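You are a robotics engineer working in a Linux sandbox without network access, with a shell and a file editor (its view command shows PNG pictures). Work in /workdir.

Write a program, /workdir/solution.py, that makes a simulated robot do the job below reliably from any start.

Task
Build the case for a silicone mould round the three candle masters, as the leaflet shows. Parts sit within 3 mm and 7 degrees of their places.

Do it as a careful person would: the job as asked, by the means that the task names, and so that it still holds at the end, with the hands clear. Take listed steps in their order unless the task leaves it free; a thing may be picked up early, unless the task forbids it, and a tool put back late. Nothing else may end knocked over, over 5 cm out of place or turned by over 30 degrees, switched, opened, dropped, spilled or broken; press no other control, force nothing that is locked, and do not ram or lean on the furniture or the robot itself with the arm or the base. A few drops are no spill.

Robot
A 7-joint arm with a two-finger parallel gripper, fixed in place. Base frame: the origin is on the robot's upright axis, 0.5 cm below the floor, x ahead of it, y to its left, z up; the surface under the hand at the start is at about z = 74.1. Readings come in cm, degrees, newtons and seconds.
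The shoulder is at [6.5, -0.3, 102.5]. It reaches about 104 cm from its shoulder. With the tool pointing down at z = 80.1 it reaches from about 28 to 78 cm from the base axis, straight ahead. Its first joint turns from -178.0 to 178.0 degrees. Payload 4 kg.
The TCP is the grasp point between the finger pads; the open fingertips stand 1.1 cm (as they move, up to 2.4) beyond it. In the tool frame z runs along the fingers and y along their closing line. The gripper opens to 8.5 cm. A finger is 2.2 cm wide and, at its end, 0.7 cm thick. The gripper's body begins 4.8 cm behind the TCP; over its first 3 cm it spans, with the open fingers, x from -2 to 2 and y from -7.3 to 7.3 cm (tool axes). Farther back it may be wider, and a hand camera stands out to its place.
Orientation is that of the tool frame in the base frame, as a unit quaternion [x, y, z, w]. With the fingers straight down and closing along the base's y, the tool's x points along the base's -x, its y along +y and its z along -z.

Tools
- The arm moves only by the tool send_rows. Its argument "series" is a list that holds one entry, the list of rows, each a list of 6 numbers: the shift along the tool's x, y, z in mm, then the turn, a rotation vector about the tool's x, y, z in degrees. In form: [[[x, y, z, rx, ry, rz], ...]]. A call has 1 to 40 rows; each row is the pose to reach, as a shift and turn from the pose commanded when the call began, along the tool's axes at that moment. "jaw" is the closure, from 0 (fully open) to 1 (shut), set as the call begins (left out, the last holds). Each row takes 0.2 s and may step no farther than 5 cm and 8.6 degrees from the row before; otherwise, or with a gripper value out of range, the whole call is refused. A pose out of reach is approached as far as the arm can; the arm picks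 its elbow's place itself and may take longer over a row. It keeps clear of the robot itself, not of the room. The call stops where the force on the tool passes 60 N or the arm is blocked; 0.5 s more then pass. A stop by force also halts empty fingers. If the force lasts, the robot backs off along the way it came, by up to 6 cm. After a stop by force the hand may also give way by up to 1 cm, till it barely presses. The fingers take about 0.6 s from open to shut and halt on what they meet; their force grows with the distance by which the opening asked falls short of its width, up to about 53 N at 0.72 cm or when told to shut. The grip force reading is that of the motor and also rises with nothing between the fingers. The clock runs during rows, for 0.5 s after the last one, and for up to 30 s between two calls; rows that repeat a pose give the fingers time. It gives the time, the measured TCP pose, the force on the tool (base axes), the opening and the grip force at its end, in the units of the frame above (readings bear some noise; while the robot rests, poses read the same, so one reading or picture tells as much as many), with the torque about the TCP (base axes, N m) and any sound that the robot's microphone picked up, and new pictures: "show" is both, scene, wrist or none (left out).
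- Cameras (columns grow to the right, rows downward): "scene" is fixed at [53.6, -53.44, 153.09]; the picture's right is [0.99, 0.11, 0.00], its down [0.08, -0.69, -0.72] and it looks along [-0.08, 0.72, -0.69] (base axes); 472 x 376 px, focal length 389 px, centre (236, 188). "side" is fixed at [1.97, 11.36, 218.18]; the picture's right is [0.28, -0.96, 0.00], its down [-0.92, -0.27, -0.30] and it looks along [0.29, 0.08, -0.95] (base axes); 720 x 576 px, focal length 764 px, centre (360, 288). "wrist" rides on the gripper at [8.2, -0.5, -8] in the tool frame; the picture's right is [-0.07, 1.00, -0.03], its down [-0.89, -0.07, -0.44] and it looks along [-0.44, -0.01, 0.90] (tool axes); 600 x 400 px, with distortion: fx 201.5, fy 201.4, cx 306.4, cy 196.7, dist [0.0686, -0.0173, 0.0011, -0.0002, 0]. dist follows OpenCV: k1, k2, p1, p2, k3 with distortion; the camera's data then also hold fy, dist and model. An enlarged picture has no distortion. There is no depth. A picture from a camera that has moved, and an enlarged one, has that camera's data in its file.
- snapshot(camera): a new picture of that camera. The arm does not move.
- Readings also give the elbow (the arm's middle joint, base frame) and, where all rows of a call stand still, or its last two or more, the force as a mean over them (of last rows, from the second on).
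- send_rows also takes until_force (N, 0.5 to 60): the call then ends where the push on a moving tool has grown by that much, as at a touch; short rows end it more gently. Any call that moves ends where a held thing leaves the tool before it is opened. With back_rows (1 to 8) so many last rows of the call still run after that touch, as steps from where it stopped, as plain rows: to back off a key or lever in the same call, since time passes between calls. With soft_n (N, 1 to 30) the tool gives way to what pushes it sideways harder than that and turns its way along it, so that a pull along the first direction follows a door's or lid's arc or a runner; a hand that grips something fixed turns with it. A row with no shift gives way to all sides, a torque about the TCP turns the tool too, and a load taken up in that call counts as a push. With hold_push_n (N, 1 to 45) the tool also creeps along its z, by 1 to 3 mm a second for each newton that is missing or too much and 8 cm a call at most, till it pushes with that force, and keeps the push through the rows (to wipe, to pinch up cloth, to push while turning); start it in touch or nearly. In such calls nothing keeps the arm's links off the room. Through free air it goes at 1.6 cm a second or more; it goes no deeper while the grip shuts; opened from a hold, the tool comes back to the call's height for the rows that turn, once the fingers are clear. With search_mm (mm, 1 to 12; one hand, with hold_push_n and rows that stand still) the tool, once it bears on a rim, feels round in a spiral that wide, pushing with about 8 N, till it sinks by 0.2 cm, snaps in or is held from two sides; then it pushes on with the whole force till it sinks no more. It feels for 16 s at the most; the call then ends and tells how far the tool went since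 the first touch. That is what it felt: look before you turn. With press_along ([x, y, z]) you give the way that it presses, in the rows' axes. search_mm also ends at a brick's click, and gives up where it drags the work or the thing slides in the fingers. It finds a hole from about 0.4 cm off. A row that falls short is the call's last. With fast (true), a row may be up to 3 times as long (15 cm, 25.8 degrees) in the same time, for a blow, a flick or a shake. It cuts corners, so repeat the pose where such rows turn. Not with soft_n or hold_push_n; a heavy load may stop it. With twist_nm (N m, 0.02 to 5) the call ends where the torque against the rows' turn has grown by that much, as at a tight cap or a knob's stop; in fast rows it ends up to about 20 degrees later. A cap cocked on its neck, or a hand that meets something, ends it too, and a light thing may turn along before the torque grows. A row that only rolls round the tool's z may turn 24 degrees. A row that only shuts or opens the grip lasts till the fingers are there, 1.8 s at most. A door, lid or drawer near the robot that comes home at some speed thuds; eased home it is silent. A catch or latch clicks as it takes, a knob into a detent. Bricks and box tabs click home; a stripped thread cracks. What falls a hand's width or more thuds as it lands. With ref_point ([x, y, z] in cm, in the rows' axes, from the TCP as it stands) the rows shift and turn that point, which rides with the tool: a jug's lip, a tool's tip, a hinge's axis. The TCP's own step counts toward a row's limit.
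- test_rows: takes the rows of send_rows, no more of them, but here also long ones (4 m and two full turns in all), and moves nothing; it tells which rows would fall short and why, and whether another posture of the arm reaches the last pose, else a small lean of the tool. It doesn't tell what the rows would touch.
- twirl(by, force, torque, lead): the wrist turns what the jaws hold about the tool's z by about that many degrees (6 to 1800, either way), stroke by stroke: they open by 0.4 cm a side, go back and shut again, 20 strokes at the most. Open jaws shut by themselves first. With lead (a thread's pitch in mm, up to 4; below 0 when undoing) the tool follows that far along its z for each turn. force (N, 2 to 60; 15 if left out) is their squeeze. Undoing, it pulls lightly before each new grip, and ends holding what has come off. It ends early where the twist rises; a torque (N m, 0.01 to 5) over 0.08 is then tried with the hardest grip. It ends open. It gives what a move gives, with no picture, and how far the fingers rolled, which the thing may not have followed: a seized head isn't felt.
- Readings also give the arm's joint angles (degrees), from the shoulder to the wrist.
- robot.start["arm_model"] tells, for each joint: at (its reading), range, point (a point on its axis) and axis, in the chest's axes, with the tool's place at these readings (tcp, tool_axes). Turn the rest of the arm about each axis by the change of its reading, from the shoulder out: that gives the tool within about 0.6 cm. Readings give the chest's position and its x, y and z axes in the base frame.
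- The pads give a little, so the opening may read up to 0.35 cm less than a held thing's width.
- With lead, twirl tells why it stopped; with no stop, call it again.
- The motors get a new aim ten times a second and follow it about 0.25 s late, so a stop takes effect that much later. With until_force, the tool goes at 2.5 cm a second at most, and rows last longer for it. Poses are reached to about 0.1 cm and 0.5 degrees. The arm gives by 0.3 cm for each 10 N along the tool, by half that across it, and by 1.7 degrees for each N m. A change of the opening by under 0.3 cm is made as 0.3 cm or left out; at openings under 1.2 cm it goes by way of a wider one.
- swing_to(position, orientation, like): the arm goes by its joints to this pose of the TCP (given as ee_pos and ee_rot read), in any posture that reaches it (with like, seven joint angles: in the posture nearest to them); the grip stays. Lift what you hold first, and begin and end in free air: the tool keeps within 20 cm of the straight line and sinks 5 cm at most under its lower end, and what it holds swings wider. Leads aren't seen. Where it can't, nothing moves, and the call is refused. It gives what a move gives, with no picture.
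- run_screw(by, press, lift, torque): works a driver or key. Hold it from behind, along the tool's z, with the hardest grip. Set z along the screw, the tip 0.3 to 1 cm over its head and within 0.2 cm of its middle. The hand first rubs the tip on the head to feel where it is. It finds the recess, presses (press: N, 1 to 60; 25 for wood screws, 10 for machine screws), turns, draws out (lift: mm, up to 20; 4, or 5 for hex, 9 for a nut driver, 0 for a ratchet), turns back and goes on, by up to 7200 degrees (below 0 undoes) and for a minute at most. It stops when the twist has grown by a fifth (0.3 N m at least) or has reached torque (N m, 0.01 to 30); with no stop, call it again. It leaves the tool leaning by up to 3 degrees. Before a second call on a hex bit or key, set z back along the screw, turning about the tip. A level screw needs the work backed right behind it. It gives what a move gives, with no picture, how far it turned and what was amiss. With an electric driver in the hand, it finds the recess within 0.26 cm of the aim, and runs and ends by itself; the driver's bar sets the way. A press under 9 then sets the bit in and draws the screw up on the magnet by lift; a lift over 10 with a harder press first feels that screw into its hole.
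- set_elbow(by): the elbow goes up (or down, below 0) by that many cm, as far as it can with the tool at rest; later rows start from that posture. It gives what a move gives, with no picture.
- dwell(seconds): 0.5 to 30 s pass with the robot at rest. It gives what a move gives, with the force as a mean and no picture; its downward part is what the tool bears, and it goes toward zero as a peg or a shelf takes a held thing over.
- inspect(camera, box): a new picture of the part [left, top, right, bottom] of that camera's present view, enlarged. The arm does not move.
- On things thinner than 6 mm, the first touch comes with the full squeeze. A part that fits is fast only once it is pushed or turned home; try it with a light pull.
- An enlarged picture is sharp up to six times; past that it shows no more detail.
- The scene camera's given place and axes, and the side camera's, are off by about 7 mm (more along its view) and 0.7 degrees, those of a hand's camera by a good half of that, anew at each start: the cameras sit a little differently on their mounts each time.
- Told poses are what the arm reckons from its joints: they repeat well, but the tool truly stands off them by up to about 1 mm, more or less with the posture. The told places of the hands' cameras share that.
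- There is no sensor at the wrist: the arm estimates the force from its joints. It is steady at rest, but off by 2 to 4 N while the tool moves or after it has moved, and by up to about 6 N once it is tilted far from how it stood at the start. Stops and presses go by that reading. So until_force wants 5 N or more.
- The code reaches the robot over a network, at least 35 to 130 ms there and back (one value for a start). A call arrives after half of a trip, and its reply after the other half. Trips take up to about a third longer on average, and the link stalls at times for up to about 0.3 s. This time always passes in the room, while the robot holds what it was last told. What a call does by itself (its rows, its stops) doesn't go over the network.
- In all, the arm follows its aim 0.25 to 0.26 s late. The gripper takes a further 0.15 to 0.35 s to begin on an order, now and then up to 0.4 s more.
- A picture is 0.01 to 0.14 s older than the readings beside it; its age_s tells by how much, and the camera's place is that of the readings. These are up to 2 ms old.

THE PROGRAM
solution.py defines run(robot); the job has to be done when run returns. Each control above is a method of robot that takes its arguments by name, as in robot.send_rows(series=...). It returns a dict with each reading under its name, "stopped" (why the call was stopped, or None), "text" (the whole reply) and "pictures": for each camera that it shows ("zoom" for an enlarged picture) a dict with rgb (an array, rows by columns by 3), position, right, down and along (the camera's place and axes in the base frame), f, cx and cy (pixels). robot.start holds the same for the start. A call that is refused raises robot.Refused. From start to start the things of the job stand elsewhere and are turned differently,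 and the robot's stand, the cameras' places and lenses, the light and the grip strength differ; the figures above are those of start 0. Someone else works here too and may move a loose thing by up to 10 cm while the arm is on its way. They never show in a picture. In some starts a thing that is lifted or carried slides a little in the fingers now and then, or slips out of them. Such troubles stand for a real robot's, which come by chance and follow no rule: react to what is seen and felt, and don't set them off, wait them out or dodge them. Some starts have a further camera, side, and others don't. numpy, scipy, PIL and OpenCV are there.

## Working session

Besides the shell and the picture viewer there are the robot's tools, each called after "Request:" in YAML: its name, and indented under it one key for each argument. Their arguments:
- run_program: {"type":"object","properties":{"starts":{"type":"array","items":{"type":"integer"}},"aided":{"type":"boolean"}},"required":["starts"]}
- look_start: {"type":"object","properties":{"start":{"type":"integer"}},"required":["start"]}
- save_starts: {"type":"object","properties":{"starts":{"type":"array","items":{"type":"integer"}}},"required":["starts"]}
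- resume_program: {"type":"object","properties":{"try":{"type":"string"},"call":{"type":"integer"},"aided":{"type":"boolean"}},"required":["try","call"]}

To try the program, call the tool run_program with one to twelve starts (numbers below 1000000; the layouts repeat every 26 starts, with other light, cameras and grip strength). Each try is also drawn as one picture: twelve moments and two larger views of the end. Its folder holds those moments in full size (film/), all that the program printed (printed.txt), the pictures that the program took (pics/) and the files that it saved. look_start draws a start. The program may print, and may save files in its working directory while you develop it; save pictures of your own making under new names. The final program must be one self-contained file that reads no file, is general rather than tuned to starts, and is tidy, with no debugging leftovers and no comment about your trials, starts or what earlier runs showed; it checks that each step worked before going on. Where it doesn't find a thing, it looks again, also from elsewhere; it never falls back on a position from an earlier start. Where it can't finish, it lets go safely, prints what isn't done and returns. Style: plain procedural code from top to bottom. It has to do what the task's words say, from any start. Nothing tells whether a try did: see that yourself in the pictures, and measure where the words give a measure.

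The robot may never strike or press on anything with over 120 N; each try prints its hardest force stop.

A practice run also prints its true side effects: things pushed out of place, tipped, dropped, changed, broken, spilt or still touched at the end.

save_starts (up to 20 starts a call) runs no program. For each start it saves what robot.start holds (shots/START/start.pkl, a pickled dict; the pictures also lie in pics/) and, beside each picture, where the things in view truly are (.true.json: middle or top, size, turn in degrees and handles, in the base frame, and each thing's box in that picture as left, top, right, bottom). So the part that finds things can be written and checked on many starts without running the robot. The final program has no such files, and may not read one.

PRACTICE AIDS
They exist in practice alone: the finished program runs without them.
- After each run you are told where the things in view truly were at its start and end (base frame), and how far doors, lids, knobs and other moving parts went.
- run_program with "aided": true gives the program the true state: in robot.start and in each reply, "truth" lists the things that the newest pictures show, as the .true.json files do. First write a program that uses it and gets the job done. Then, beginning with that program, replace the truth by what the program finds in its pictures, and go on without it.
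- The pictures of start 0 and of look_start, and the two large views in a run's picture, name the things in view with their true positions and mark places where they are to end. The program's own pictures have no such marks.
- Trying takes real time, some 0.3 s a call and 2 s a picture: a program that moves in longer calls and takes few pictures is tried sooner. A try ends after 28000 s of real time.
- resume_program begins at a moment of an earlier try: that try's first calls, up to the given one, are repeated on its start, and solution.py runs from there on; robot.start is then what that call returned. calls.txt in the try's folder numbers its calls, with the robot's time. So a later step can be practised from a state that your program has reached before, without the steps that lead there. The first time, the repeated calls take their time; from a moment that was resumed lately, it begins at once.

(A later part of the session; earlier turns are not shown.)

View /workdir/pics/m1.png

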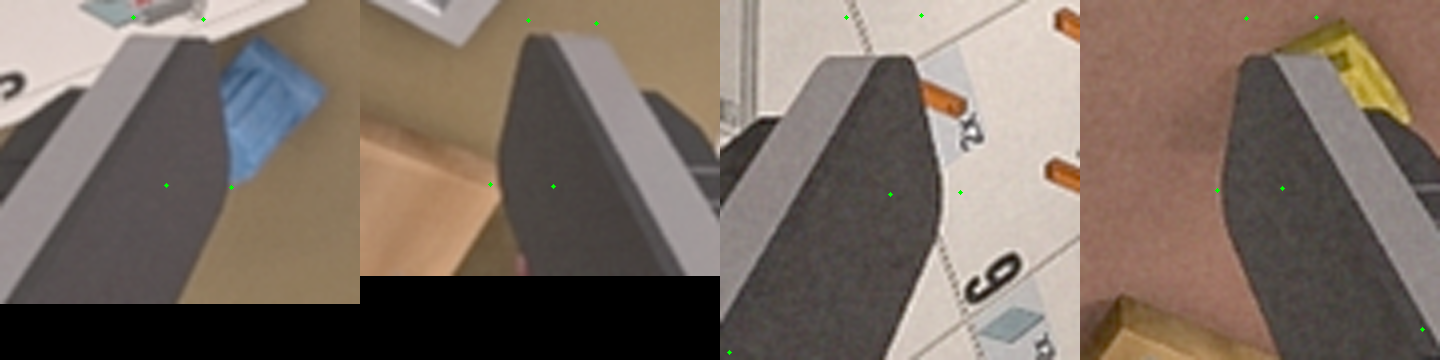

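```bash
cd /workdir && ls -la . src dev runs && cat src/10_head.py src/20_geometry.py
```

```text
.:
total 72
drwxr-xr-x  9 agent agent  4096 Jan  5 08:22 .
drwxr-xr-x 22 root  root   4096 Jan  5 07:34 ..
drwxr-xr-x  2 agent agent  4096 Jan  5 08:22 __pycache__
drwxr-xr-x  2 agent agent  4096 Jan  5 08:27 dev
drwxr-xr-x  2 agent agent  4096 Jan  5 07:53 pics
drwxr-xr-x 23 agent agent  4096 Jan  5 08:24 runs
drwxr-xr-x 31 agent agent  4096 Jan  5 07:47 shots
-rw-r--r--  1 agent agent 31554 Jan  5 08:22 solution.py
drwxr-xr-x  2 agent agent  4096 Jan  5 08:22 src
drwxr-xr-x  3 agent agent  4096 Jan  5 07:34 start0

dev:
total 235900
drwxr-xr-x 2 agent agent      4096 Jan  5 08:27 .
drwxr-xr-x 9 agent agent      4096 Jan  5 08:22 ..
-rw-r--r-- 1 agent agent       256 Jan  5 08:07 D0.npy
-rw-r--r-- 1 agent agent      3867 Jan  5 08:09 base.py
-rw-r--r-- 1 agent agent      1255 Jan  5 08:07 cal0.py
-rw-r--r-- 1 agent agent      2270 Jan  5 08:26 col.py
-rw-r--r-- 1 agent agent      1200 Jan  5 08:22 collect.py
-rw-r--r-- 1 agent agent      2546 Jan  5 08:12 geo.py
-rw-r--r-- 1 agent agent      1244 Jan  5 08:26 lib.py
-rwxr-xr-x 1 agent agent       113 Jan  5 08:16 mk.sh
-rw-r--r-- 1 agent agent       615 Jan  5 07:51 mont.py
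-rw-r--r-- 1 agent agent       610 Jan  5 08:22 rec.py
-rw-r--r-- 1 agent agent      1462 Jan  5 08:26 replay.py
-rw-r--r-- 1 agent agent 241482434 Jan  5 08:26 sets.pkl
-rw-r--r-- 1 agent agent       353 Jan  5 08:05 show.py
-rw-r--r-- 1 agent agent       738 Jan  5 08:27 t1.py
-rw-r--r-- 1 agent agent       228 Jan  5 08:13 truth.py
-rw-r--r-- 1 agent agent      4841 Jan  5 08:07 vis.py

runs:
total 92
drwxr-xr-x 23 agent agent 4096 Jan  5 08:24 .
drwxr-xr-x  9 agent agent 4096 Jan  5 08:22 ..
drwxr-xr-x  4 agent agent 4096 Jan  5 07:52 003_start0
drwxr-xr-x  4 agent agent 4096 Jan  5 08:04 004_start0
drwxr-xr-x  4 agent agent 4096 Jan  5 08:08 005_start0
drwxr-xr-x  4 agent agent 4096 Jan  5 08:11 006_start0
drwxr-xr-x  4 agent agent 4096 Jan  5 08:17 007_start2
drwxr-xr-x  4 agent agent 4096 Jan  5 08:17 007_start5
drwxr-xr-x  4 agent agent 4096 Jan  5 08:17 007_start7
drwxr-xr-x  4 agent agent 4096 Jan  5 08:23 008_start22
drwxr-xr-x  4 agent agent 4096 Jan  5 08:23 008_start7
drwxr-xr-x  4 agent agent 4096 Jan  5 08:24 009_start1
drwxr-xr-x  4 agent agent 4096 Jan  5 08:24 009_start11
drwxr-xr-x  4 agent agent 4096 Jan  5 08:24 009_start14
drwxr-xr-x  4 agent agent 4096 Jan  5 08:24 009_start2
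drwxr-xr-x  4 agent agent 4096 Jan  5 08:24 009_start20
drwxr-xr-x  4 agent agent 4096 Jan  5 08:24 009_start23
drwxr-xr-x  4 agent agent 4096 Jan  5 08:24 009_start3
drwxr-xr-x  4 agent agent 4096 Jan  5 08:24 009_start4
drwxr-xr-x  4 agent agent 4096 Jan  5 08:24 009_start5
drwxr-xr-x  4 agent agent 4096 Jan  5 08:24 009_start6
drwxr-xr-x  4 agent agent 4096 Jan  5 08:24 009_start8
drwxr-xr-x  4 agent agent 4096 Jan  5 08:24 009_start9

src:
total 60
drwxr-xr-x 2 agent agent 4096 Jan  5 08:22 .
drwxr-xr-x 9 agent agent 4096 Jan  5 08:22 ..
-rw-r--r-- 1 agent agent  572 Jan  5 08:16 10_head.py
-rw-r--r-- 1 agent agent 6225 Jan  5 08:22 20_geometry.py
-rw-r--r-- 1 agent agent 6660 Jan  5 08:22 30_motion.py
-rw-r--r-- 1 agent agent 4303 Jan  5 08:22 40_pictures.py
-rw-r--r-- 1 agent agent 1416 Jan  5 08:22 45_colour.py
-rw-r--r-- 1 agent agent 6219 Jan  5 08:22 50_fit.py
-rw-r--r-- 1 agent agent 4368 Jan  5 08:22 55_plate.py
-rw-r--r-- 1 agent agent  591 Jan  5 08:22 90_run.py
"""Builds the mould case: masters, corner posts, long panels, short panels, tie bars.

Parts are found by colour in the hand camera's pictures, and their poses are
measured by fitting solid models to the picture edges. Lengths are in cm, angles
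in degrees and poses are 4 x 4 matrices. A part's origin is the middle of its foot.
"""
from itertools import product
from types import SimpleNamespace

import cv2
import numpy as np
from numpy.linalg import inv, norm
from scipy import ndimage
from scipy.spatial import ConvexHull
from scipy.spatial.transform import Rotation

MASTERS = ("bubble", "fluted", "stepped")
PANELS = ("long", "short")

# Proportions of the kit. Its scale across and its scale upright are measured.
PLATE_TOP, PEG_TOP, SOCKET_FLOOR = 1.6, 2.4, 0.6
POST_SHOULDER, POST_TOP = 7.3, 8.5
PEG_PITCH, POST_X, POST_Y = 6.0, 10.0, 4.75
SLOT_FLOOR, SLOT_Y, BLOCK_TOP = 0.57, 2.2, 2.0

# The arm's links, and the longest stretch from shoulder to wrist that is used.
UPPER_ARM, FOREARM, HAND_LENGTH, STRETCH = 42.08, 31.43, 30.95, 72.9
FULL_GAP = 8.53
FINGERS_DOWN = np.diag([1.0, -1.0, -1.0, 1.0])


# ---------------------------------------------------------------- poses

def frame(shift=(0, 0, 0), turn=(0, 0, 0)):
    pose = np.eye(4)
    pose[:3, :3] = cv2.Rodrigues(np.radians(np.array(turn, float)))[0]
    pose[:3, 3] = shift
    return pose


def upright(place, yaw):
    return frame(place, (0, 0, yaw))


def hand_pose(place, yaw, tilt=0.0, lean=0.0):
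    """Fingers down with the camera towards yaw, then turned about the tool's y and x."""
    return upright(place, yaw) @ FINGERS_DOWN @ frame(turn=(0, tilt, 0)) @ frame(turn=(lean, 0, 0))


def raised(pose, by):
    return frame((0, 0, by)) @ pose


def moved(pose, points):
    return np.asarray(points, float) @ pose[:3, :3].T + pose[:3, 3]


def turn_of(pose):
    return Rotation.from_matrix(pose[:3, :3]).as_rotvec(degrees=True)


def heading(vector):
    return np.degrees(np.arctan2(vector[1], vector[0]))


def direction(yaw):
    return np.array([np.cos(np.radians(yaw)), np.sin(np.radians(yaw)), 0.0])


def between(first, last, share):
    step = inv(first) @ last
    return first @ frame(step[:3, 3] * share, turn_of(step) * share)


# ---------------------------------------------------------------- shapes

def cuboid(xs, ys, zs):
    return np.array(list(product(xs, ys, zs)), float)


def brick(half_x, half_y, low, high):
    return cuboid((-half_x, half_x), (-half_y, half_y), (low, high))


def lathed(rings, x=0.0, y=0.0, sides=16):
    return np.array([radius * direction(360 * k / sides) + (x, y, z)
                     for radius, z in rings for k in range(sides)])


def surface_points(corners, spacing):
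    """Points over the faces of a block whose corners are ordered as by cuboid."""
    edges = corners[[4, 2, 1]] - corners[0]
    shares = np.array(list(product(*[np.linspace(0, 1, int(norm(edge) / spacing) + 2) for edge in edges])))
    return corners[0] + shares[((shares == 0) | (shares == 1)).any(1)] @ edges


def make_shape(solids, spacing):
    """A union of convex solids: their faces, and points along their edges."""
    faces, first_face, rows = [], [], []
    for corners in solids:
        hull = ConvexHull(corners)
        planes = hull.equations
        first_face.append(len(faces))
        faces.extend(np.unique(planes.round(6) + 0.0, axis=0))
        for i, k in product(range(len(planes)), range(3)):
            j = hull.neighbors[i, k]
            if j > i and planes[i, :3] @ planes[j, :3] < 0.9999:
                a, b = corners[np.delete(hull.simplices[i], k)]
                count = max(1, round(norm(b - a) / spacing))
                rows += [[a + (b - a) * (n + 0.5) / count, (b - a) / count, planes[i, :3], planes[j, :3]]
                         for n in range(count)]
    points, steps, left, right = np.array(rows).transpose(1, 0, 2)
    corners = np.vstack(solids)
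    low, high = corners.min(0) * (1, 1, 0), corners.max(0)
    box = cuboid(*zip(low, high))
    return SimpleNamespace(faces=np.array(faces), first_face=first_face, points=points, steps=steps,
                           left=left, right=right, low=low, high=high, box=box,
                           skin=surface_points(corners if len(solids) == 1 else box, max(0.5, spacing)))


def make_shapes():
    plinth = brick(2.1, 2.1, 0, 1.1)
    ball = [(0.8 * np.cos(a), 0.77 * np.sin(a)) for a in np.radians(range(-75, 76, 30))]
    balls = [lathed([(r, z + level) for r, z in ball], x, y, 12)
             for x, y, level in product((-1.275, 0, 1.275), (-1.275, 0, 1.275), (1.8, 3.07, 4.34))
             if x or y or level > 4]
    steps = [brick(half, half, 0.1, top) for half, top in ((1.72, 2.4), (1.32, 3.7), (0.92, 5.0))]
    rib = np.vstack([cuboid((0.25, 1), (0.25, 1), (0, 6.85)), cuboid((0.4, 0.88), (0.4, 0.88), [POST_SHOULDER])])
    ribs = [rib * (i, j, 1) for i, j in product((-1, 1), (-1, 1))]
    pin = lathed([(0.5, 7.0), (0.5, 8.15), (0.33, POST_TOP - 0.05)])
    sheet = np.vstack([cuboid((-19, 19), (0, 0.3), [0]), cuboid((-19, 19), (18.3, 18.6), [24.7])])
    return {
        "plate": make_shape([brick(12.5, 6.75, PLATE_TOP - 0.09, PLATE_TOP - 0.06)], 0.25),
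        "bubble": make_shape([plinth] + balls, 0.2),
        "fluted": make_shape([plinth, lathed([(1.9, 0.9), (1.9, 5.0)], sides=24)], 0.2),
        "stepped": make_shape([plinth] + steps, 0.2),
        "post": make_shape(ribs + [brick(0.5, 0.5, 0, 7.0), pin], 0.15),
        "long": make_shape([brick(9.45, 0.2, 0, 6.37)], 0.2),
        "short": make_shape([brick(4.2, 0.2, 0, 6.37)], 0.15),
        "tie": make_shape([brick(6.0, 1.0, 0.03, 1.55)], 0.2),
        "block": make_shape([brick(10.5, 4.0, 0, BLOCK_TOP - 0.06)], 0.4),
        "leaflet": make_shape([sheet], 0.8),
    }


def fingertip(gap):
    """How far the fingertips stand beyond the TCP at this opening."""
    return np.sqrt(5.75 ** 2 - (gap / 2 - 0.55) ** 2) - 3.3


def hand_boxes(gap):
    """Low and high corners of the boxes that enclose the hand, in the tool frame."""
    tip, y = fingertip(gap), gap / 2
    finger = np.array([[(-1.1, y, tip - 1.0), (1.1, y + 0.9, tip)],
                       [(-1.1, y, tip - 3.8), (1.1, y + 1.45, tip - 1.0)],
                       [(-2.0, y, tip - 6.2), (2.0, y + 3.2, tip - 3.8)],
                       [(-2.0, 0.0, -10.0), (2.0, max(y + 3.2, 6.5), min(tip - 6.2, -4.8))]])
    other = np.sort(finger * (1, -1, 1), axis=1)
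    body = np.array([[(-3.8, -4.4, -12.0), (3.8, 4.4, -6.2)],
                     [(-4.7, -4.7, -34.0), (4.7, 4.7, -10.0)],
                     [(-6.6, -2.5, -13.0), (-3.0, 2.5, -5.8)],
                     [(4.0, -2.6, -14.0), (11.5, 2.6, -6.7)],
                     [(4.0, -4.8, -19.0), (10.0, 4.8, -12.0)]])
    return np.concatenate([finger, other, body])
```

```bash
cd /workdir && cat src/30_motion.py src/40_pictures.py src/45_colour.py
```

```text
# ---------------------------------------------------------------- reach and clearance

def posture(w, pose, stretch=STRETCH):
    """Joint angles that give this tool pose with the elbow up, or None."""
    wrist = pose[:3, 3] - HAND_LENGTH * pose[:3, 2] - w.shoulder
    span = norm(wrist)
    if not 30 < span <= stretch or norm(wrist[:2]) < 22:
        return None
    bend = np.arccos((span ** 2 - UPPER_ARM ** 2 - FOREARM ** 2) / (2 * UPPER_ARM * FOREARM))
    slope = (np.arctan2(norm(wrist[:2]), wrist[2])
             - np.arctan2(FOREARM * np.sin(bend), UPPER_ARM + FOREARM * np.cos(bend)))
    slope, bend = np.degrees([slope, bend])
    rest = frame(turn=(0, -slope - bend, 0)) @ frame(turn=(0, 0, -heading(wrist))) @ pose
    twist = -heading(rest[:2, 2])
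    nod = np.degrees(np.arccos(np.clip(rest[2, 2], -1, 1)))
    roll = heading(rest[2, :2])
    if abs(twist) > 100 or not 15 < nod < 112 or abs(roll) > 165:
        return None
    return np.array([heading(wrist), slope, 0.0, bend, twist, nod, roll])


def pose_at(w, joints):
    pose = frame(w.shoulder)
    lengths = (0, 0, 0, UPPER_ARM, FOREARM, 0, HAND_LENGTH)
    axes = np.array([(0, 0, 1), (0, 1, 0), (0, 0, -1), (0, 1, 0), (0, 0, -1), (0, 1, 0), (0, 0, -1)])
    for length, axis, angle in zip(lengths, axes, joints):
        pose = pose @ frame((0, 0, length), axis * angle)
    return pose @ frame(turn=(0, 0, 180))


def bearing(w, place):
    return heading(np.asarray(place)[:2] - w.shoulder[:2])


def within_reach(w, pose, stretch=STRETCH - 0.5):
    """The pose, drawn towards the robot as far as the arm's length demands."""
    wrist = pose[:3, 3] - HAND_LENGTH * pose[:3, 2] - w.shoulder
    excess = norm(wrist[:2]) - np.sqrt(max(stretch ** 2 - wrist[2] ** 2, 1.0))
    return frame(-max(excess + 0.01, 0) * direction(heading(wrist))) @ pose


def solid_pose(w, thing):
    """Takes a thing's model coordinates to the base frame."""
    return thing.pose if thing.kind == "leaflet" else thing.pose @ w.scale


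def skin(w, thing):
    """Points spread over a thing's surface, in the base frame."""
    return moved(solid_pose(w, thing), w.shapes[thing.kind].skin)


def obstacles(w, *except_for):
    clouds = [skin(w, t) for t in w.things if t is not w.held and not any(t is e for e in except_for)]
    return np.vstack(clouds + [np.zeros((0, 3))])


def box_clearance(boxes, points):
    """Least distance from the boxes to the points, up to 3 cm."""
    near = points[((points > boxes[:, 0].min(0) - 3) & (points < boxes[:, 1].max(0) + 3)).all(1)]
    outside = np.maximum(boxes[:, None, 0] - near, near - boxes[:, None, 1]).clip(0)
    return np.sqrt((outside ** 2).sum(2).min(initial=9.0))


def hand_clearance(pose, gap, cloud):
    return box_clearance(hand_boxes(gap), moved(inv(pose), cloud))


def load_clearance(w, pose, cloud):
    """Clearance of the hand and of what it holds."""
    clearance = hand_clearance(pose, w.gap, cloud)
    if w.held is not None:
        shape = w.shapes[w.held.kind]
        box = moved(w.scale, [shape.low, shape.high])[None]
        clearance = min(clearance, box_clearance(box, moved(inv(pose @ w.grip), cloud)))
    return clearance


# ---------------------------------------------------------------- moving

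def note(w, reply):
    """Keeps the readings of a reply."""
    w.reply = reply
    w.tool = frame(reply["ee_pos"], Rotation.from_quat(reply["ee_rot"]).as_rotvec(degrees=True))
    w.gap = reply["finger_gap"]
    if w.held is not None:
        w.held.pose = w.tool @ w.grip


def glide(w, goals, speed=12.0, rest=0, **options):
    """Moves in straight lines through the goals, at cm a second. False if it was stopped."""
    rows, last = [], w.aim
    for goal in goals:
        step = inv(last) @ goal
        count = int(max(norm(step[:3, 3]) / (0.2 * speed), norm(turn_of(step)) / 6.0)) + 1
        for k in range(1, count + 1):
            row = inv(w.aim) @ between(last, goal, k / count)
            rows.append(np.r_[10 * row[:3, 3], turn_of(row)].round(4).tolist())
        last = goal
    rows += rows[-1:] * rest
    if len(rows) > 40:
        halves = [goals[:-1], goals[-1:]] if len(goals) > 1 else [[between(w.aim, last, 0.5)], goals]
        return glide(w, halves[0], speed, **options) and glide(w, halves[1], speed, rest, **options)
    note(w, w.robot.send_rows(series=[rows], **options))
    w.aim = w.tool if w.reply["stopped"] else last
    return not w.reply["stopped"]


def set_gap(w, gap):
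    """Sets the opening and waits for the fingers."""
    glide(w, [w.aim], rest=5, jaw=float(np.clip(1 - gap / FULL_GAP, 0, 1)))


def swing(w, goal):
    """Goes by the joints to a pose in free air. False if it did not get there."""
    joints = posture(w, goal)
    if joints is None:
        return False
    try:
        note(w, w.robot.swing_to(position=goal[:3, 3].tolist(), like=joints.tolist(),
                                 orientation=Rotation.from_matrix(goal[:3, :3]).as_quat().tolist()))
    except w.robot.Refused:
        return False
    w.aim = w.tool if w.reply["stopped"] else goal
    return not w.reply["stopped"]


def route_clearance(w, route, cloud):
    """Least clearance on a way by the joints through these poses; below zero if there is no such way."""
    stops = [np.array(w.reply["joint angles"])] + [posture(w, pose) for pose in route]
    if any(joints is None for joints in stops):
        return -1.0
    least = 3.0
    for first, last in zip(stops, stops[1:]):
        way = [pose_at(w, q) for q in np.linspace(first, last, int(np.abs(last - first).max() / 2.5) + 3)]
        if norm((way[0] + way[-1])[:3, 3] / 2 - pose_at(w, (first + last) / 2)[:3, 3]) > 17:
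            return -1.0
        least = min([least] + [load_clearance(w, pose, cloud) for pose in way[1:]])
    return least


def travel(w, goal):
    """Swings to the goal, by a way round where the direct one comes near something."""
    cloud = obstacles(w)
    start, end = np.array(w.reply["joint angles"]), posture(w, goal)
    if end is None:
        return False
    middle = pose_at(w, (start + end) / 2)
    routes = [[goal]]
    for up, inward in ((1, 0), (4, 0), (4, 10), (8, 0), (10, 12)):
        detour = [within_reach(w, frame((0, 0, up) - inward * direction(bearing(w, p[:3, 3]))) @ p)
                  for p in (w.aim, middle, goal)]
        routes += [[detour[1], goal], detour + [goal]]
    best, most = None, 0.3
    for route in routes:
        clearance = route_clearance(w, route, cloud)
        if clearance > most:
            best, most = route, clearance
        if most > 2.0:
            break
    return best is not None and all(swing(w, pose) for pose in best)


# ---------------------------------------------------------------- pictures

def told_pose(shot):
    """A camera's pose as the robot tells it."""
    axes = np.column_stack([shot["right"], shot["down"], shot["along"]])
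    return frame(shot["position"], Rotation.from_matrix(axes).as_rotvec(degrees=True))


def eye(w, picture):
    """A picture's camera pose, with the measured error of its mount taken out."""
    return picture.told @ w.mount_error[picture.camera]


def pixels(picture, points):
    """Pixels of points given in the camera's frame."""
    return points[..., :2] / np.maximum(points[..., 2:], 0.1) * picture.f + picture.centre


def sample(image, spots, outside=0.0):
    """Values of an image at an array of pixels."""
    flat = np.clip(spots.reshape(-1, 2), -5, 5000).astype(np.float32)
    grid = np.resize(flat, (len(flat) // 1000 + 1, 1000, 2)) if len(flat) else np.zeros((1, 1, 2), np.float32)
    values = cv2.remap(image, grid, None, cv2.INTER_LINEAR, borderValue=(outside,) * 4)
    return values.reshape(-1, *image.shape[2:])[:len(flat)].reshape(spots.shape[:-1] + image.shape[2:])


def behind_box(low, high, origin, points):
    """Which points a box hides from the origin."""
    rays = points - origin + 1e-9
    a, b = (low - origin) / rays, (high - origin) / rays
    enter, leave = np.minimum(a, b).max(-1), np.maximum(a, b).min(-1)
    return (enter < leave) & (leave > 0) & (enter < 1 - 0.15 / norm(rays, axis=-1))


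def make_picture(w, camera, shot):
    """A picture with its camera, and with the mask of what the hand leaves free."""
    picture = SimpleNamespace(camera=camera, told=told_pose(shot), f=shot["f"], maps={},
                              centre=np.array([shot["cx"], shot["cy"]]) - 0.5,
                              rgb=cv2.GaussianBlur(shot["rgb"].astype(np.float32), (0, 0), 0.8))
    if camera == "wrist":
        w.tool = picture.told @ inv(w.mount)
    height, width = picture.rgb.shape[:2]
    spots = np.stack(np.meshgrid(np.linspace(1.5, width - 2.5, width // 4),
                                 np.linspace(1.5, height - 2.5, height // 4)), -1)
    in_tool = inv(w.tool) @ eye(w, picture)
    far = moved(in_tool, 300 * np.dstack([(spots - picture.centre) / picture.f, np.ones(spots.shape[:2])]))
    margin = 0.12 if w.calibrated and camera == "wrist" else 0.7
    boxes = hand_boxes(w.gap)[:9 if camera == "wrist" else None]
    hidden = np.any([behind_box(low - margin, high + margin, in_tool[:3, 3], far) for low, high in boxes], 0)
    picture.free = (cv2.resize(hidden.astype(np.float32), (width, height)) < 0.2).astype(np.float32)
    picture.free[:4] = picture.free[-4:] = picture.free[:, :4] = picture.free[:, -4:] = 0
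    return picture


def take_picture(w, points=None, margin=1.5, camera="wrist"):
    """An enlarged picture of these points, or of the hand camera's wide view."""
    lens = w.robot.start["pictures"][camera]
    size = np.array(lens["rgb"].shape[1::-1], float)
    low, high = np.array([0.13, 0.0]) * size, np.array([0.87, 0.74]) * size
    if points is not None:
        pose = (w.tool @ w.mount if camera == "wrist" else told_pose(lens)) @ w.mount_error[camera]
        seen = moved(inv(pose), points)
        depth = np.maximum(seen[:, 2:], 2.0)
        low, high = [((seen[:, :2] + side) / depth * lens["f"] + (lens["cx"], lens["cy"])).clip(0, size)
                     for side in (-margin, margin)]
        low, high = low.min(0), high.max(0)
        half = size / 2 * np.clip(((high - low) / size).max(), 1 / 6, 1)
        middle = np.clip((low + high) / 2, half, size - half)
        low, high = middle - half, middle + half
    reply = w.robot.inspect(camera=camera, box=np.r_[low, high].round().astype(int).tolist())
    return make_picture(w, camera, reply["pictures"]["zoom"])


def view_pose(w, target, yaw, height, tilt=0.0, lean=0.0, aside=0.0):
    """A tool pose whose camera, so high over the target, has it in clear view of the fingers."""
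    slant = np.degrees(np.arctan2(-w.mount[0, 2], w.mount[2, 2])) / 2 - 3 - tilt
    camera = (target + (0, 0, height) + height * np.tan(np.radians(slant)) * direction(yaw)
              + aside * direction(yaw + 90))
    pose = hand_pose((0, 0, 0), yaw, tilt, lean)
    return within_reach(w, frame(camera - (pose @ w.mount)[:3, 3]) @ pose)


# ---------------------------------------------------------------- colours

def tint(rgb):
    """Two coordinates of a colour that do not depend on its brightness."""
    logs = np.log(np.asarray(rgb, np.float32) + 4)
    return np.stack([logs[..., 0] - logs[..., 1], logs[..., 2] - logs[..., 1]], -1)


def ramp(value, zero, one):
    return np.clip((value - zero) / (one - zero), 0, 1).astype(np.float32)


def guess_colours(w, picture):
    """First guess of neutral grey and of the table's colour, from one wide picture."""
    colours = picture.rgb[::3, ::3][picture.free[::3, ::3] > 0]
    colours = colours[colours.max(1) > 0.45 * np.percentile(colours.max(1), 90)]
    tints = tint(colours)
    w.grey = np.median(colours[colours.min(1) >= np.percentile(colours.min(1), 80)], 0)
    strength = norm(tints - tint(w.grey), axis=1)
    w.table_colour = np.median(colours[strength >= np.percentile(strength, 60)], 0)


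def likeness(w, picture, kind):
    """For each pixel, from 0 to 1, how well its colour suits this kind of thing."""
    if kind not in picture.maps:
        tints = tint(picture.rgb) - tint(w.grey)
        table = tint(w.table_colour) - tint(w.grey)
        value = picture.rgb.max(2) / w.grey.max()
        suits = ramp(norm(tints, axis=2), 0.6 * min(norm(table), 0.4), 0.3 * min(norm(table), 0.4)) * ramp(value, 0.3, 0.45)
        picture.maps[kind] = suits
    return picture.maps[kind]
```

```bash
cd /workdir && cat src/50_fit.py src/55_plate.py src/90_run.py; for f in dev/mk.sh dev/rec.py dev/collect.py dev/replay.py dev/lib.py; do echo "### $f"; cat $f; done
```

```text
# ---------------------------------------------------------------- fitting models to edges

def rays_hit(shape, origin, rays):
    """Which rays from the origin meet the shape."""
    slope = rays @ shape.faces[:, :3].T + 1e-12
    reach = -(shape.faces[:, :3] @ origin + shape.faces[:, 3]) / slope
    enter = np.maximum.reduceat(np.where(slope < 0, reach, -np.inf), shape.first_face, axis=1)
    leave = np.minimum.reduceat(np.where(slope > 0, reach, np.inf), shape.first_face, axis=1)
    return (enter < leave).any(1)


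def unhidden(w, picture, points, others):
    """Which points, given in the base frame, lie behind none of the other things."""
    seen = np.ones(points.shape[:-1], bool)
    for thing in others:
        if thing.kind != "leaflet":
            back, shape = inv(solid_pose(w, thing)), w.shapes[thing.kind]
            seen &= ~behind_box(shape.low, shape.high, moved(back, eye(w, picture)[:3, 3]), moved(back, points))
    return seen


def outline(shape, picture, to_camera):
    """Model points on the shape's outline, their pixels, and the outward normals there."""
    back = inv(to_camera)
    sight = back[:3, 3] - shape.points
    rim = np.flatnonzero(((sight * shape.left).sum(1) > 0) != ((sight * shape.right).sum(1) > 0))
    points = shape.points[rim]
    seen = moved(to_camera, points)
    spots = pixels(picture, seen)
    along = pixels(picture, moved(to_camera, points + 0.1 * shape.steps[rim])) - spots
    outward = pixels(picture, moved(to_camera, points + 0.01 * (shape.left + shape.right)[rim])) - spots
    normals = along[:, ::-1] * (1, -1) / (norm(along, axis=1, keepdims=True) + 1e-12)
    normals *= np.sign((normals * outward).sum(1, keepdims=True))
    beside = np.c_[(spots + 2 * normals - picture.centre) / picture.f, np.ones(len(spots))]
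    keep = (seen[:, 2] > 1) & ~rays_hit(shape, back[:3, 3], beside @ back[:3, :3].T)
    return points[keep], spots[keep], normals[keep]


def find_edges(w, picture, kind, spots, normals, reach):
    """For each outline pixel, the offset along its normal to the likeliest edge; NaN if there is none."""
    offsets = np.arange(-reach - 1, reach + 1.1, 0.5)
    lines = spots[:, None] + offsets[:, None] * normals[:, None]
    along = (normals[:, ::-1] * (1, -1))[:, None]
    profile = sum(sample(picture.rgb, lines + k * along) for k in (-1.5, 0, 1.5)) / 3
    strength = norm(np.diff(np.sqrt(profile), axis=1)[:, 1:] + np.diff(np.sqrt(profile), axis=1)[:, :-1], axis=2)
    before, here, after = strength[:, :-2], strength[:, 1:-1], strength[:, 2:]
    lines, offsets = lines[:, 2:-2], offsets[2:-2]
    suits = likeness(w, picture, kind)
    contrast = sample(suits, lines - 2.5 * normals[:, None]) - sample(suits, lines + 2.5 * normals[:, None])
    peaks = (here >= before) & (here >= after) & (here > 0.13) & (sample(picture.free, lines) > 0.9)
    merit = peaks * np.sqrt(here) * (0.5 + contrast.clip(-0.3)) * np.exp(-0.5 * (offsets / reach) ** 2)
    pick = np.arange(len(spots)), merit.argmax(1)
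    curve = np.minimum(before[pick] - 2 * here[pick] + after[pick], -1e-6)
    found = offsets[pick[1]] + 0.25 * np.clip((before[pick] - after[pick]) / curve, -1, 1)
    return np.where(merit[pick] > 0, found, np.nan)


def fit(w, sights, place, spread, reaches=(8, 5, 3, 3)):
    """Fits parameters, which start at zero with the given spread, to the edges in pictures.

    A sight is a kind, a picture and the things that may be in the way. place(parameters) gives,
    for each sight, the matrix from the model to the camera. The result holds the parameters,
    their remaining spread and, for each sight, how many outline points are in view and how many
    of them lie on an edge.
    """
    spread = np.asarray(spread, float)
    values = np.zeros(len(spread))
    for reach in reaches:
        matches, in_view = [], []
        for (kind, picture, others), to_camera in zip(sights, place(values)):
            points, spots, normals = outline(w.shapes[kind], picture, to_camera)
            keep = sample(picture.free, spots) > 0.9
            keep &= unhidden(w, picture, moved(eye(w, picture) @ to_camera, points), others)
            points, spots, normals = points[keep], spots[keep], normals[keep]
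            offsets = find_edges(w, picture, kind, spots, normals, reach)
            keep = np.isfinite(offsets)
            matches.append((picture, points[keep], (spots + offsets[:, None] * normals)[keep], normals[keep]))
            in_view.append(len(points))

        def misses(trial):
            return [((pixels(picture, moved(to_camera, points)) - edges) * normals).sum(1)
                    for (picture, points, edges, normals), to_camera in zip(matches, place(trial))]

        miss = np.concatenate(misses(values))
        slopes = np.column_stack([(np.concatenate(misses(values + step)) - miss) * 1000
                                  for step in np.diag(spread / 1000)])
        change = np.zeros(len(spread))
        for width in np.geomspace(reach / 2, max(0.5, reach / 8), 8):
            weights = 0.25 / (1 + ((miss + slopes @ change) / width) ** 2) ** 2
            normal = slopes.T @ (weights[:, None] * slopes) + np.eye(len(spread))
            change = -np.linalg.solve(normal, slopes.T @ (weights * miss) + values / spread)
        values = values + change * spread
    on_edge = np.array([(np.abs(miss) < 1.0 + 0.0012 * match[0].f).sum()
                        for miss, match in zip(misses(values), matches)])
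    return SimpleNamespace(values=values, spread=np.sqrt(np.diag(inv(normal))) * spread, in_view=np.array(in_view),
                           on_edge=on_edge, share=on_edge.sum() / max(sum(in_view), 20))


def fit_pose(w, kind, pose, pictures, others, spread, reaches=(8, 5, 3, 3)):
    """Refines a pose by a shift and a turn along its own axes. The result also holds the pose."""
    scale = np.eye(4) if kind == "leaflet" else w.scale
    views = [inv(eye(w, picture)) @ pose for picture in pictures]
    result = fit(w, [(kind, picture, others) for picture in pictures],
                 lambda v: [view @ frame(v[:3], v[3:]) @ scale for view in views], spread, reaches)
    result.pose = pose @ frame(result.values[:3], result.values[3:])
    return result


# ---------------------------------------------------------------- the plate and the cameras

def table_grid(middle, yaw, z, half=60.0, cell=0.5):
    ticks = np.arange(-half, half + cell / 2, cell)
    x, y = np.meshgrid(ticks, ticks)
    return moved(upright((middle[0], middle[1], z), yaw), np.dstack([x, y, 0 * x]))


def spot_plate(w, picture, z, sizes):
    """The grey rectangle of the plate's shape at height z: its merit, middle, yaw and scale."""
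    evidence = (2 * likeness(w, picture, "plate") - 1) * picture.free
    best = (-1.0, None, None, None)
    for yaw in range(0, 180, 3):
        grid = table_grid(eye(w, picture)[:3, 3], yaw, z, 45.0)
        flat = sample(evidence, pixels(picture, moved(inv(eye(w, picture)), grid)))
        for size in sizes:
            inner = 2 * np.round(np.array([25, 13.5]) * size - 0.5).astype(int) + 1
            outer = inner + 6
            inside, total = [cv2.boxFilter(flat, -1, tuple(k.tolist()), normalize=False) for k in (inner, outer)]
            merit = inside / inner.prod() / 2 - (total - inside) / (outer.prod() - inner.prod()) / 2
            if merit.max() > best[0]:
                best = (merit.max(), grid.reshape(-1, 3)[merit.argmax()], yaw, size)
    return best


def find_plate(w):
    """Finds the plate in two views, which give its height and scale. False if it is not seen."""
    scene = w.robot.start["pictures"]["scene"]
    high = w.tool[2, 3]
    level = high - 28
    centre = bearing(w, scene["position"] + scene["along"] * (level - scene["position"][2]) / scene["along"][2])
    sizes = np.geomspace(0.68, 1.45, 20)
    for side in (-5, 12, -22, 28, -38):
        place = (w.shoulder + 50 * direction(centre + side)) * (1, 1, 0) + (0, 0, high)
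        if not travel(w, within_reach(w, hand_pose(place, centre + side - 90, lean=8))):
            continue
        picture = take_picture(w)
        guess_colours(w, picture)
        merit, middle, _, _ = spot_plate(w, picture, level, sizes)
        if merit < 0.45:
            continue
        rays = []
        for aside in (-14, 0):
            travel(w, view_pose(w, middle, bearing(w, middle) - 90, 36, lean=10, aside=aside))
            picture = take_picture(w)
            rays.append((eye(w, picture)[:3, 3], *spot_plate(w, picture, level, sizes)))
        (eye_a, merit_a, middle_a, _, _), (eye_b, merit_b, middle_b, yaw, size) = rays
        depths = np.linalg.lstsq(np.c_[middle_a - eye_a, eye_b - middle_b], eye_b - eye_a, rcond=None)[0]
        if min(merit_a, merit_b) > 0.6 and 0.7 < size * depths[1] < 1.4:
            w.scale = np.diag([size * depths[1], size * depths[1], 1.0, 1.0])
            top = eye_b + depths[1] * (middle_b - eye_b)
            w.plate = SimpleNamespace(kind="plate", pose=upright(top - (0, 0, PLATE_TOP), yaw), placed=True)
            w.things.append(w.plate)
            return True
    return False


def corners_of(w, thing):
    return moved(solid_pose(w, thing), w.shapes[thing.kind].box)


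def calibrate_hand_camera(w):
    """Measures the plate and the error of the hand camera's mount together, from views all round."""
    middle = moved(w.plate.pose, (0, 0, PLATE_TOP))
    pictures = []
    for yaw, tilt, lean, aside, height in ((-145, -8, 0, 0, 30), (-90, 0, 25, 0, 30), (-80, 0, 0, -13, 34),
                                           (0, 22, 0, 0, 28), (80, 0, 0, 13, 34), (90, 0, -25, 0, 30),
                                           (145, -8, 0, 0, 30)):
        if travel(w, view_pose(w, middle, bearing(w, middle) + yaw, height, tilt, lean, aside)):
            pictures.append(take_picture(w, corners_of(w, w.plate), 3.0))
    if len(pictures) < 4:
        return False
    for reaches in ((40, 30, 20, 12), (8, 5, 3, 3)):
        def unpack(v):
            return (w.plate.pose @ upright(v[:3], v[3]), w.scale + np.diag([v[4], v[4], 0, 0]),
                    w.mount_error["wrist"] @ frame(v[5:8], v[8:]))

        def place(v):
            pose, scale, error = unpack(v)
            return [inv(picture.told @ error) @ pose @ scale for picture in pictures]

        result = fit(w, [("plate", picture, []) for picture in pictures], place,
                     (2, 2, 3, 5, 0.1, 0.5, 0.5, 0.7, 0.5, 0.5, 0.5), reaches)
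        w.plate.pose, w.scale, w.mount_error["wrist"] = unpack(result.values)
    w.calibrated = result.share > 0.6
    return w.calibrated


def make_world(robot):
    """All that the program knows of the robot and the table."""
    start = robot.start
    w = SimpleNamespace(robot=robot, shapes=make_shapes(), things=[], held=None, grip=None, scale=np.eye(4),
                        mount_error={"wrist": np.eye(4), "scene": np.eye(4)}, calibrated=False)
    note(w, start)
    w.aim = w.tool
    w.mount = inv(w.tool) @ told_pose(start["pictures"]["wrist"])
    first, second = start["arm_model"]["point"][:2]
    w.shoulder = start["chest position"] + np.r_[first[:2], second[2]] @ np.array(start["chest axes"])
    return w


### dev/mk.sh
#!/bin/bash
cd /workdir; cat src/*.py "$@" > solution.py; python3 -m py_compile solution.py && wc -l solution.py
### dev/rec.py

# ---- development harness: records every call
import pickle, time, traceback
class Rec:
    def __init__(s, robot):
        s.r=robot; s.start=robot.start; s.Refused=robot.Refused; s.log=[]
    def __getattr__(s,n):
        def f(**k):
            try: r=getattr(s.r,n)(**k)
            except s.Refused as e:
                s.log.append((n,k,str(e))); print('REFUSED',n,e); raise
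            q=dict(r); q['pictures']={c:{**p,'rgb':None} for c,p in r.get('pictures',{}).items()}
            s.log.append((n,k,q)); return r
        return f
    def save(s): pickle.dump((s.start,s.log),open('log.pkl','wb'))
### dev/collect.py

# ---- development harness: records every call
import pickle, time, traceback
class Rec:
    def __init__(s, robot):
        s.r=robot; s.start=robot.start; s.Refused=robot.Refused; s.log=[]
    def __getattr__(s,n):
        def f(**k):
            try: r=getattr(s.r,n)(**k)
            except s.Refused as e:
                s.log.append((n,k,str(e))); print('REFUSED',n,e); raise
            q=dict(r); q['pictures']={c:{**p,'rgb':None} for c,p in r.get('pictures',{}).items()}
            s.log.append((n,k,q)); return r
        return f
    def save(s): pickle.dump((s.start,s.log),open('log.pkl','wb'))
def run(robot):
    robot=Rec(robot)
    try:
        w=make_world(robot)
        ok=find_plate(w); a=(w.plate.pose[:3,3].round(1),w.scale[0,0].round(3))
        ok2=calibrate_hand_camera(w)
        print(ok,a,ok2,w.plate.pose[:3,3].round(2),w.scale[0,0].round(3))
        c=bearing(w,w.plate.pose[:3,3])
        for side in (42,25,8,-8,-25,-42):
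            place=(w.shoulder+55*direction(c+side))*(1,1,0)+(0,0,w.plate.pose[2,3]+31)
            if travel(w,within_reach(w,hand_pose(place,c+side-90,lean=12))): take_picture(w)
            else: print('no travel')
    finally: robot.save()
### dev/replay.py
import sys,pickle,glob,cv2,copy; sys.path.insert(0,'/workdir/dev')
from truth import things
import numpy as np
class Refused(Exception): pass
class Play:
    Refused=Refused
    def __init__(s,d):
        s.start,s.log=pickle.load(open(d+'/log.pkl','rb')); s.k=0; s.files=sorted(glob.glob(d+'/pics/*_zoom.png')); s.j=0
    def __getattr__(s,n):
        if n.startswith('__'): raise AttributeError
        def f(**k):
            m,_,r=s.log[s.k]; s.k+=1; assert m==n
            if isinstance(r,str): raise Refused(r)
            if n=='inspect': r['pictures']['zoom']['rgb']=cv2.imread(s.files[s.j])[:,:,::-1].copy(); s.j+=1
            return r
        return f
if __name__=='__main__':
    out={}
    for d in sorted(glob.glob('runs/00[89]_*')):
        G={}; exec(open(d+'/solution.py').read(),G)
        W=[];P=[]; mw=G['make_world']; mp=G['make_picture']
        G['make_world']=lambda r:(W.append(mw(r)),W[-1])[1]
        def mk(w,c,s):
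            p=mp(w,c,s); p.tool=w.tool; p.gap=w.gap; p.cal=w.calibrated; p.raw=s['rgb']; P.append(p); return p
        G['make_picture']=mk; G['Rec']=lambda r:r; pl=Play(d); pl.save=lambda:0
        try: G['run'](pl)
        except Exception as e: print(d,e)
        w=W[0]; w.robot=G['SimpleNamespace'](start=pl.start); w.shapes=None
        for p in P: p.maps={}; p.rgb=None; p.free=p.free>0
        out[int(d.split('start')[1])]=(w,P,things(int(d.split('start')[1])))
    pickle.dump(out,open('dev/sets.pkl','wb'))
### dev/lib.py
import sys,glob,pickle,time; sys.path.insert(0,'/workdir/dev')
from mont import mont
for _f in sorted(glob.glob('/workdir/src/*.py')): exec(compile(open(_f).read(),_f,'exec'))
np.set_printoptions(precision=2,suppress=True,linewidth=170)
SH=make_shapes()
def sets(only=None):
    for k,(w,P,T) in sorted(pickle.load(open('/workdir/dev/sets.pkl','rb')).items()):
        if only and k not in only: continue
        w.shapes=SH
        for p in P: p.rgb=cv2.GaussianBlur(p.raw.astype(np.float32),(0,0),0.8); p.free=p.free.astype(np.float32)
        yield k,w,P,T
        for p in P: p.rgb=None; p.maps={}; p.free=None
KIND={'mould':'plate','corner':'post','panel':'block'}
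def kind_of(t): n=t['name'].split()[0]; return KIND.get(n,n)
def true_thing(t):
    k=kind_of(t); return SimpleNamespace(kind=k,pose=upright([*t['centre'][:2],t['foot_top_z'][0]],t['yaw']+(90 if k=='tie' else 0)),placed=False)
def draw(w,p,things,im=None,col=(0,255,0)):
    im=np.clip(p.rgb[:,:,::-1],0,255).astype('uint8').copy() if im is None else im
    for t in things:
        for q in outline(w.shapes[t.kind],p,inv(eye(w,p))@solid_pose(w,t))[1]:
            if 0<=q[0]<im.shape[1]-1 and 0<=q[1]<im.shape[0]-1: im[int(round(q[1])),int(round(q[0]))]=col
    return im
```

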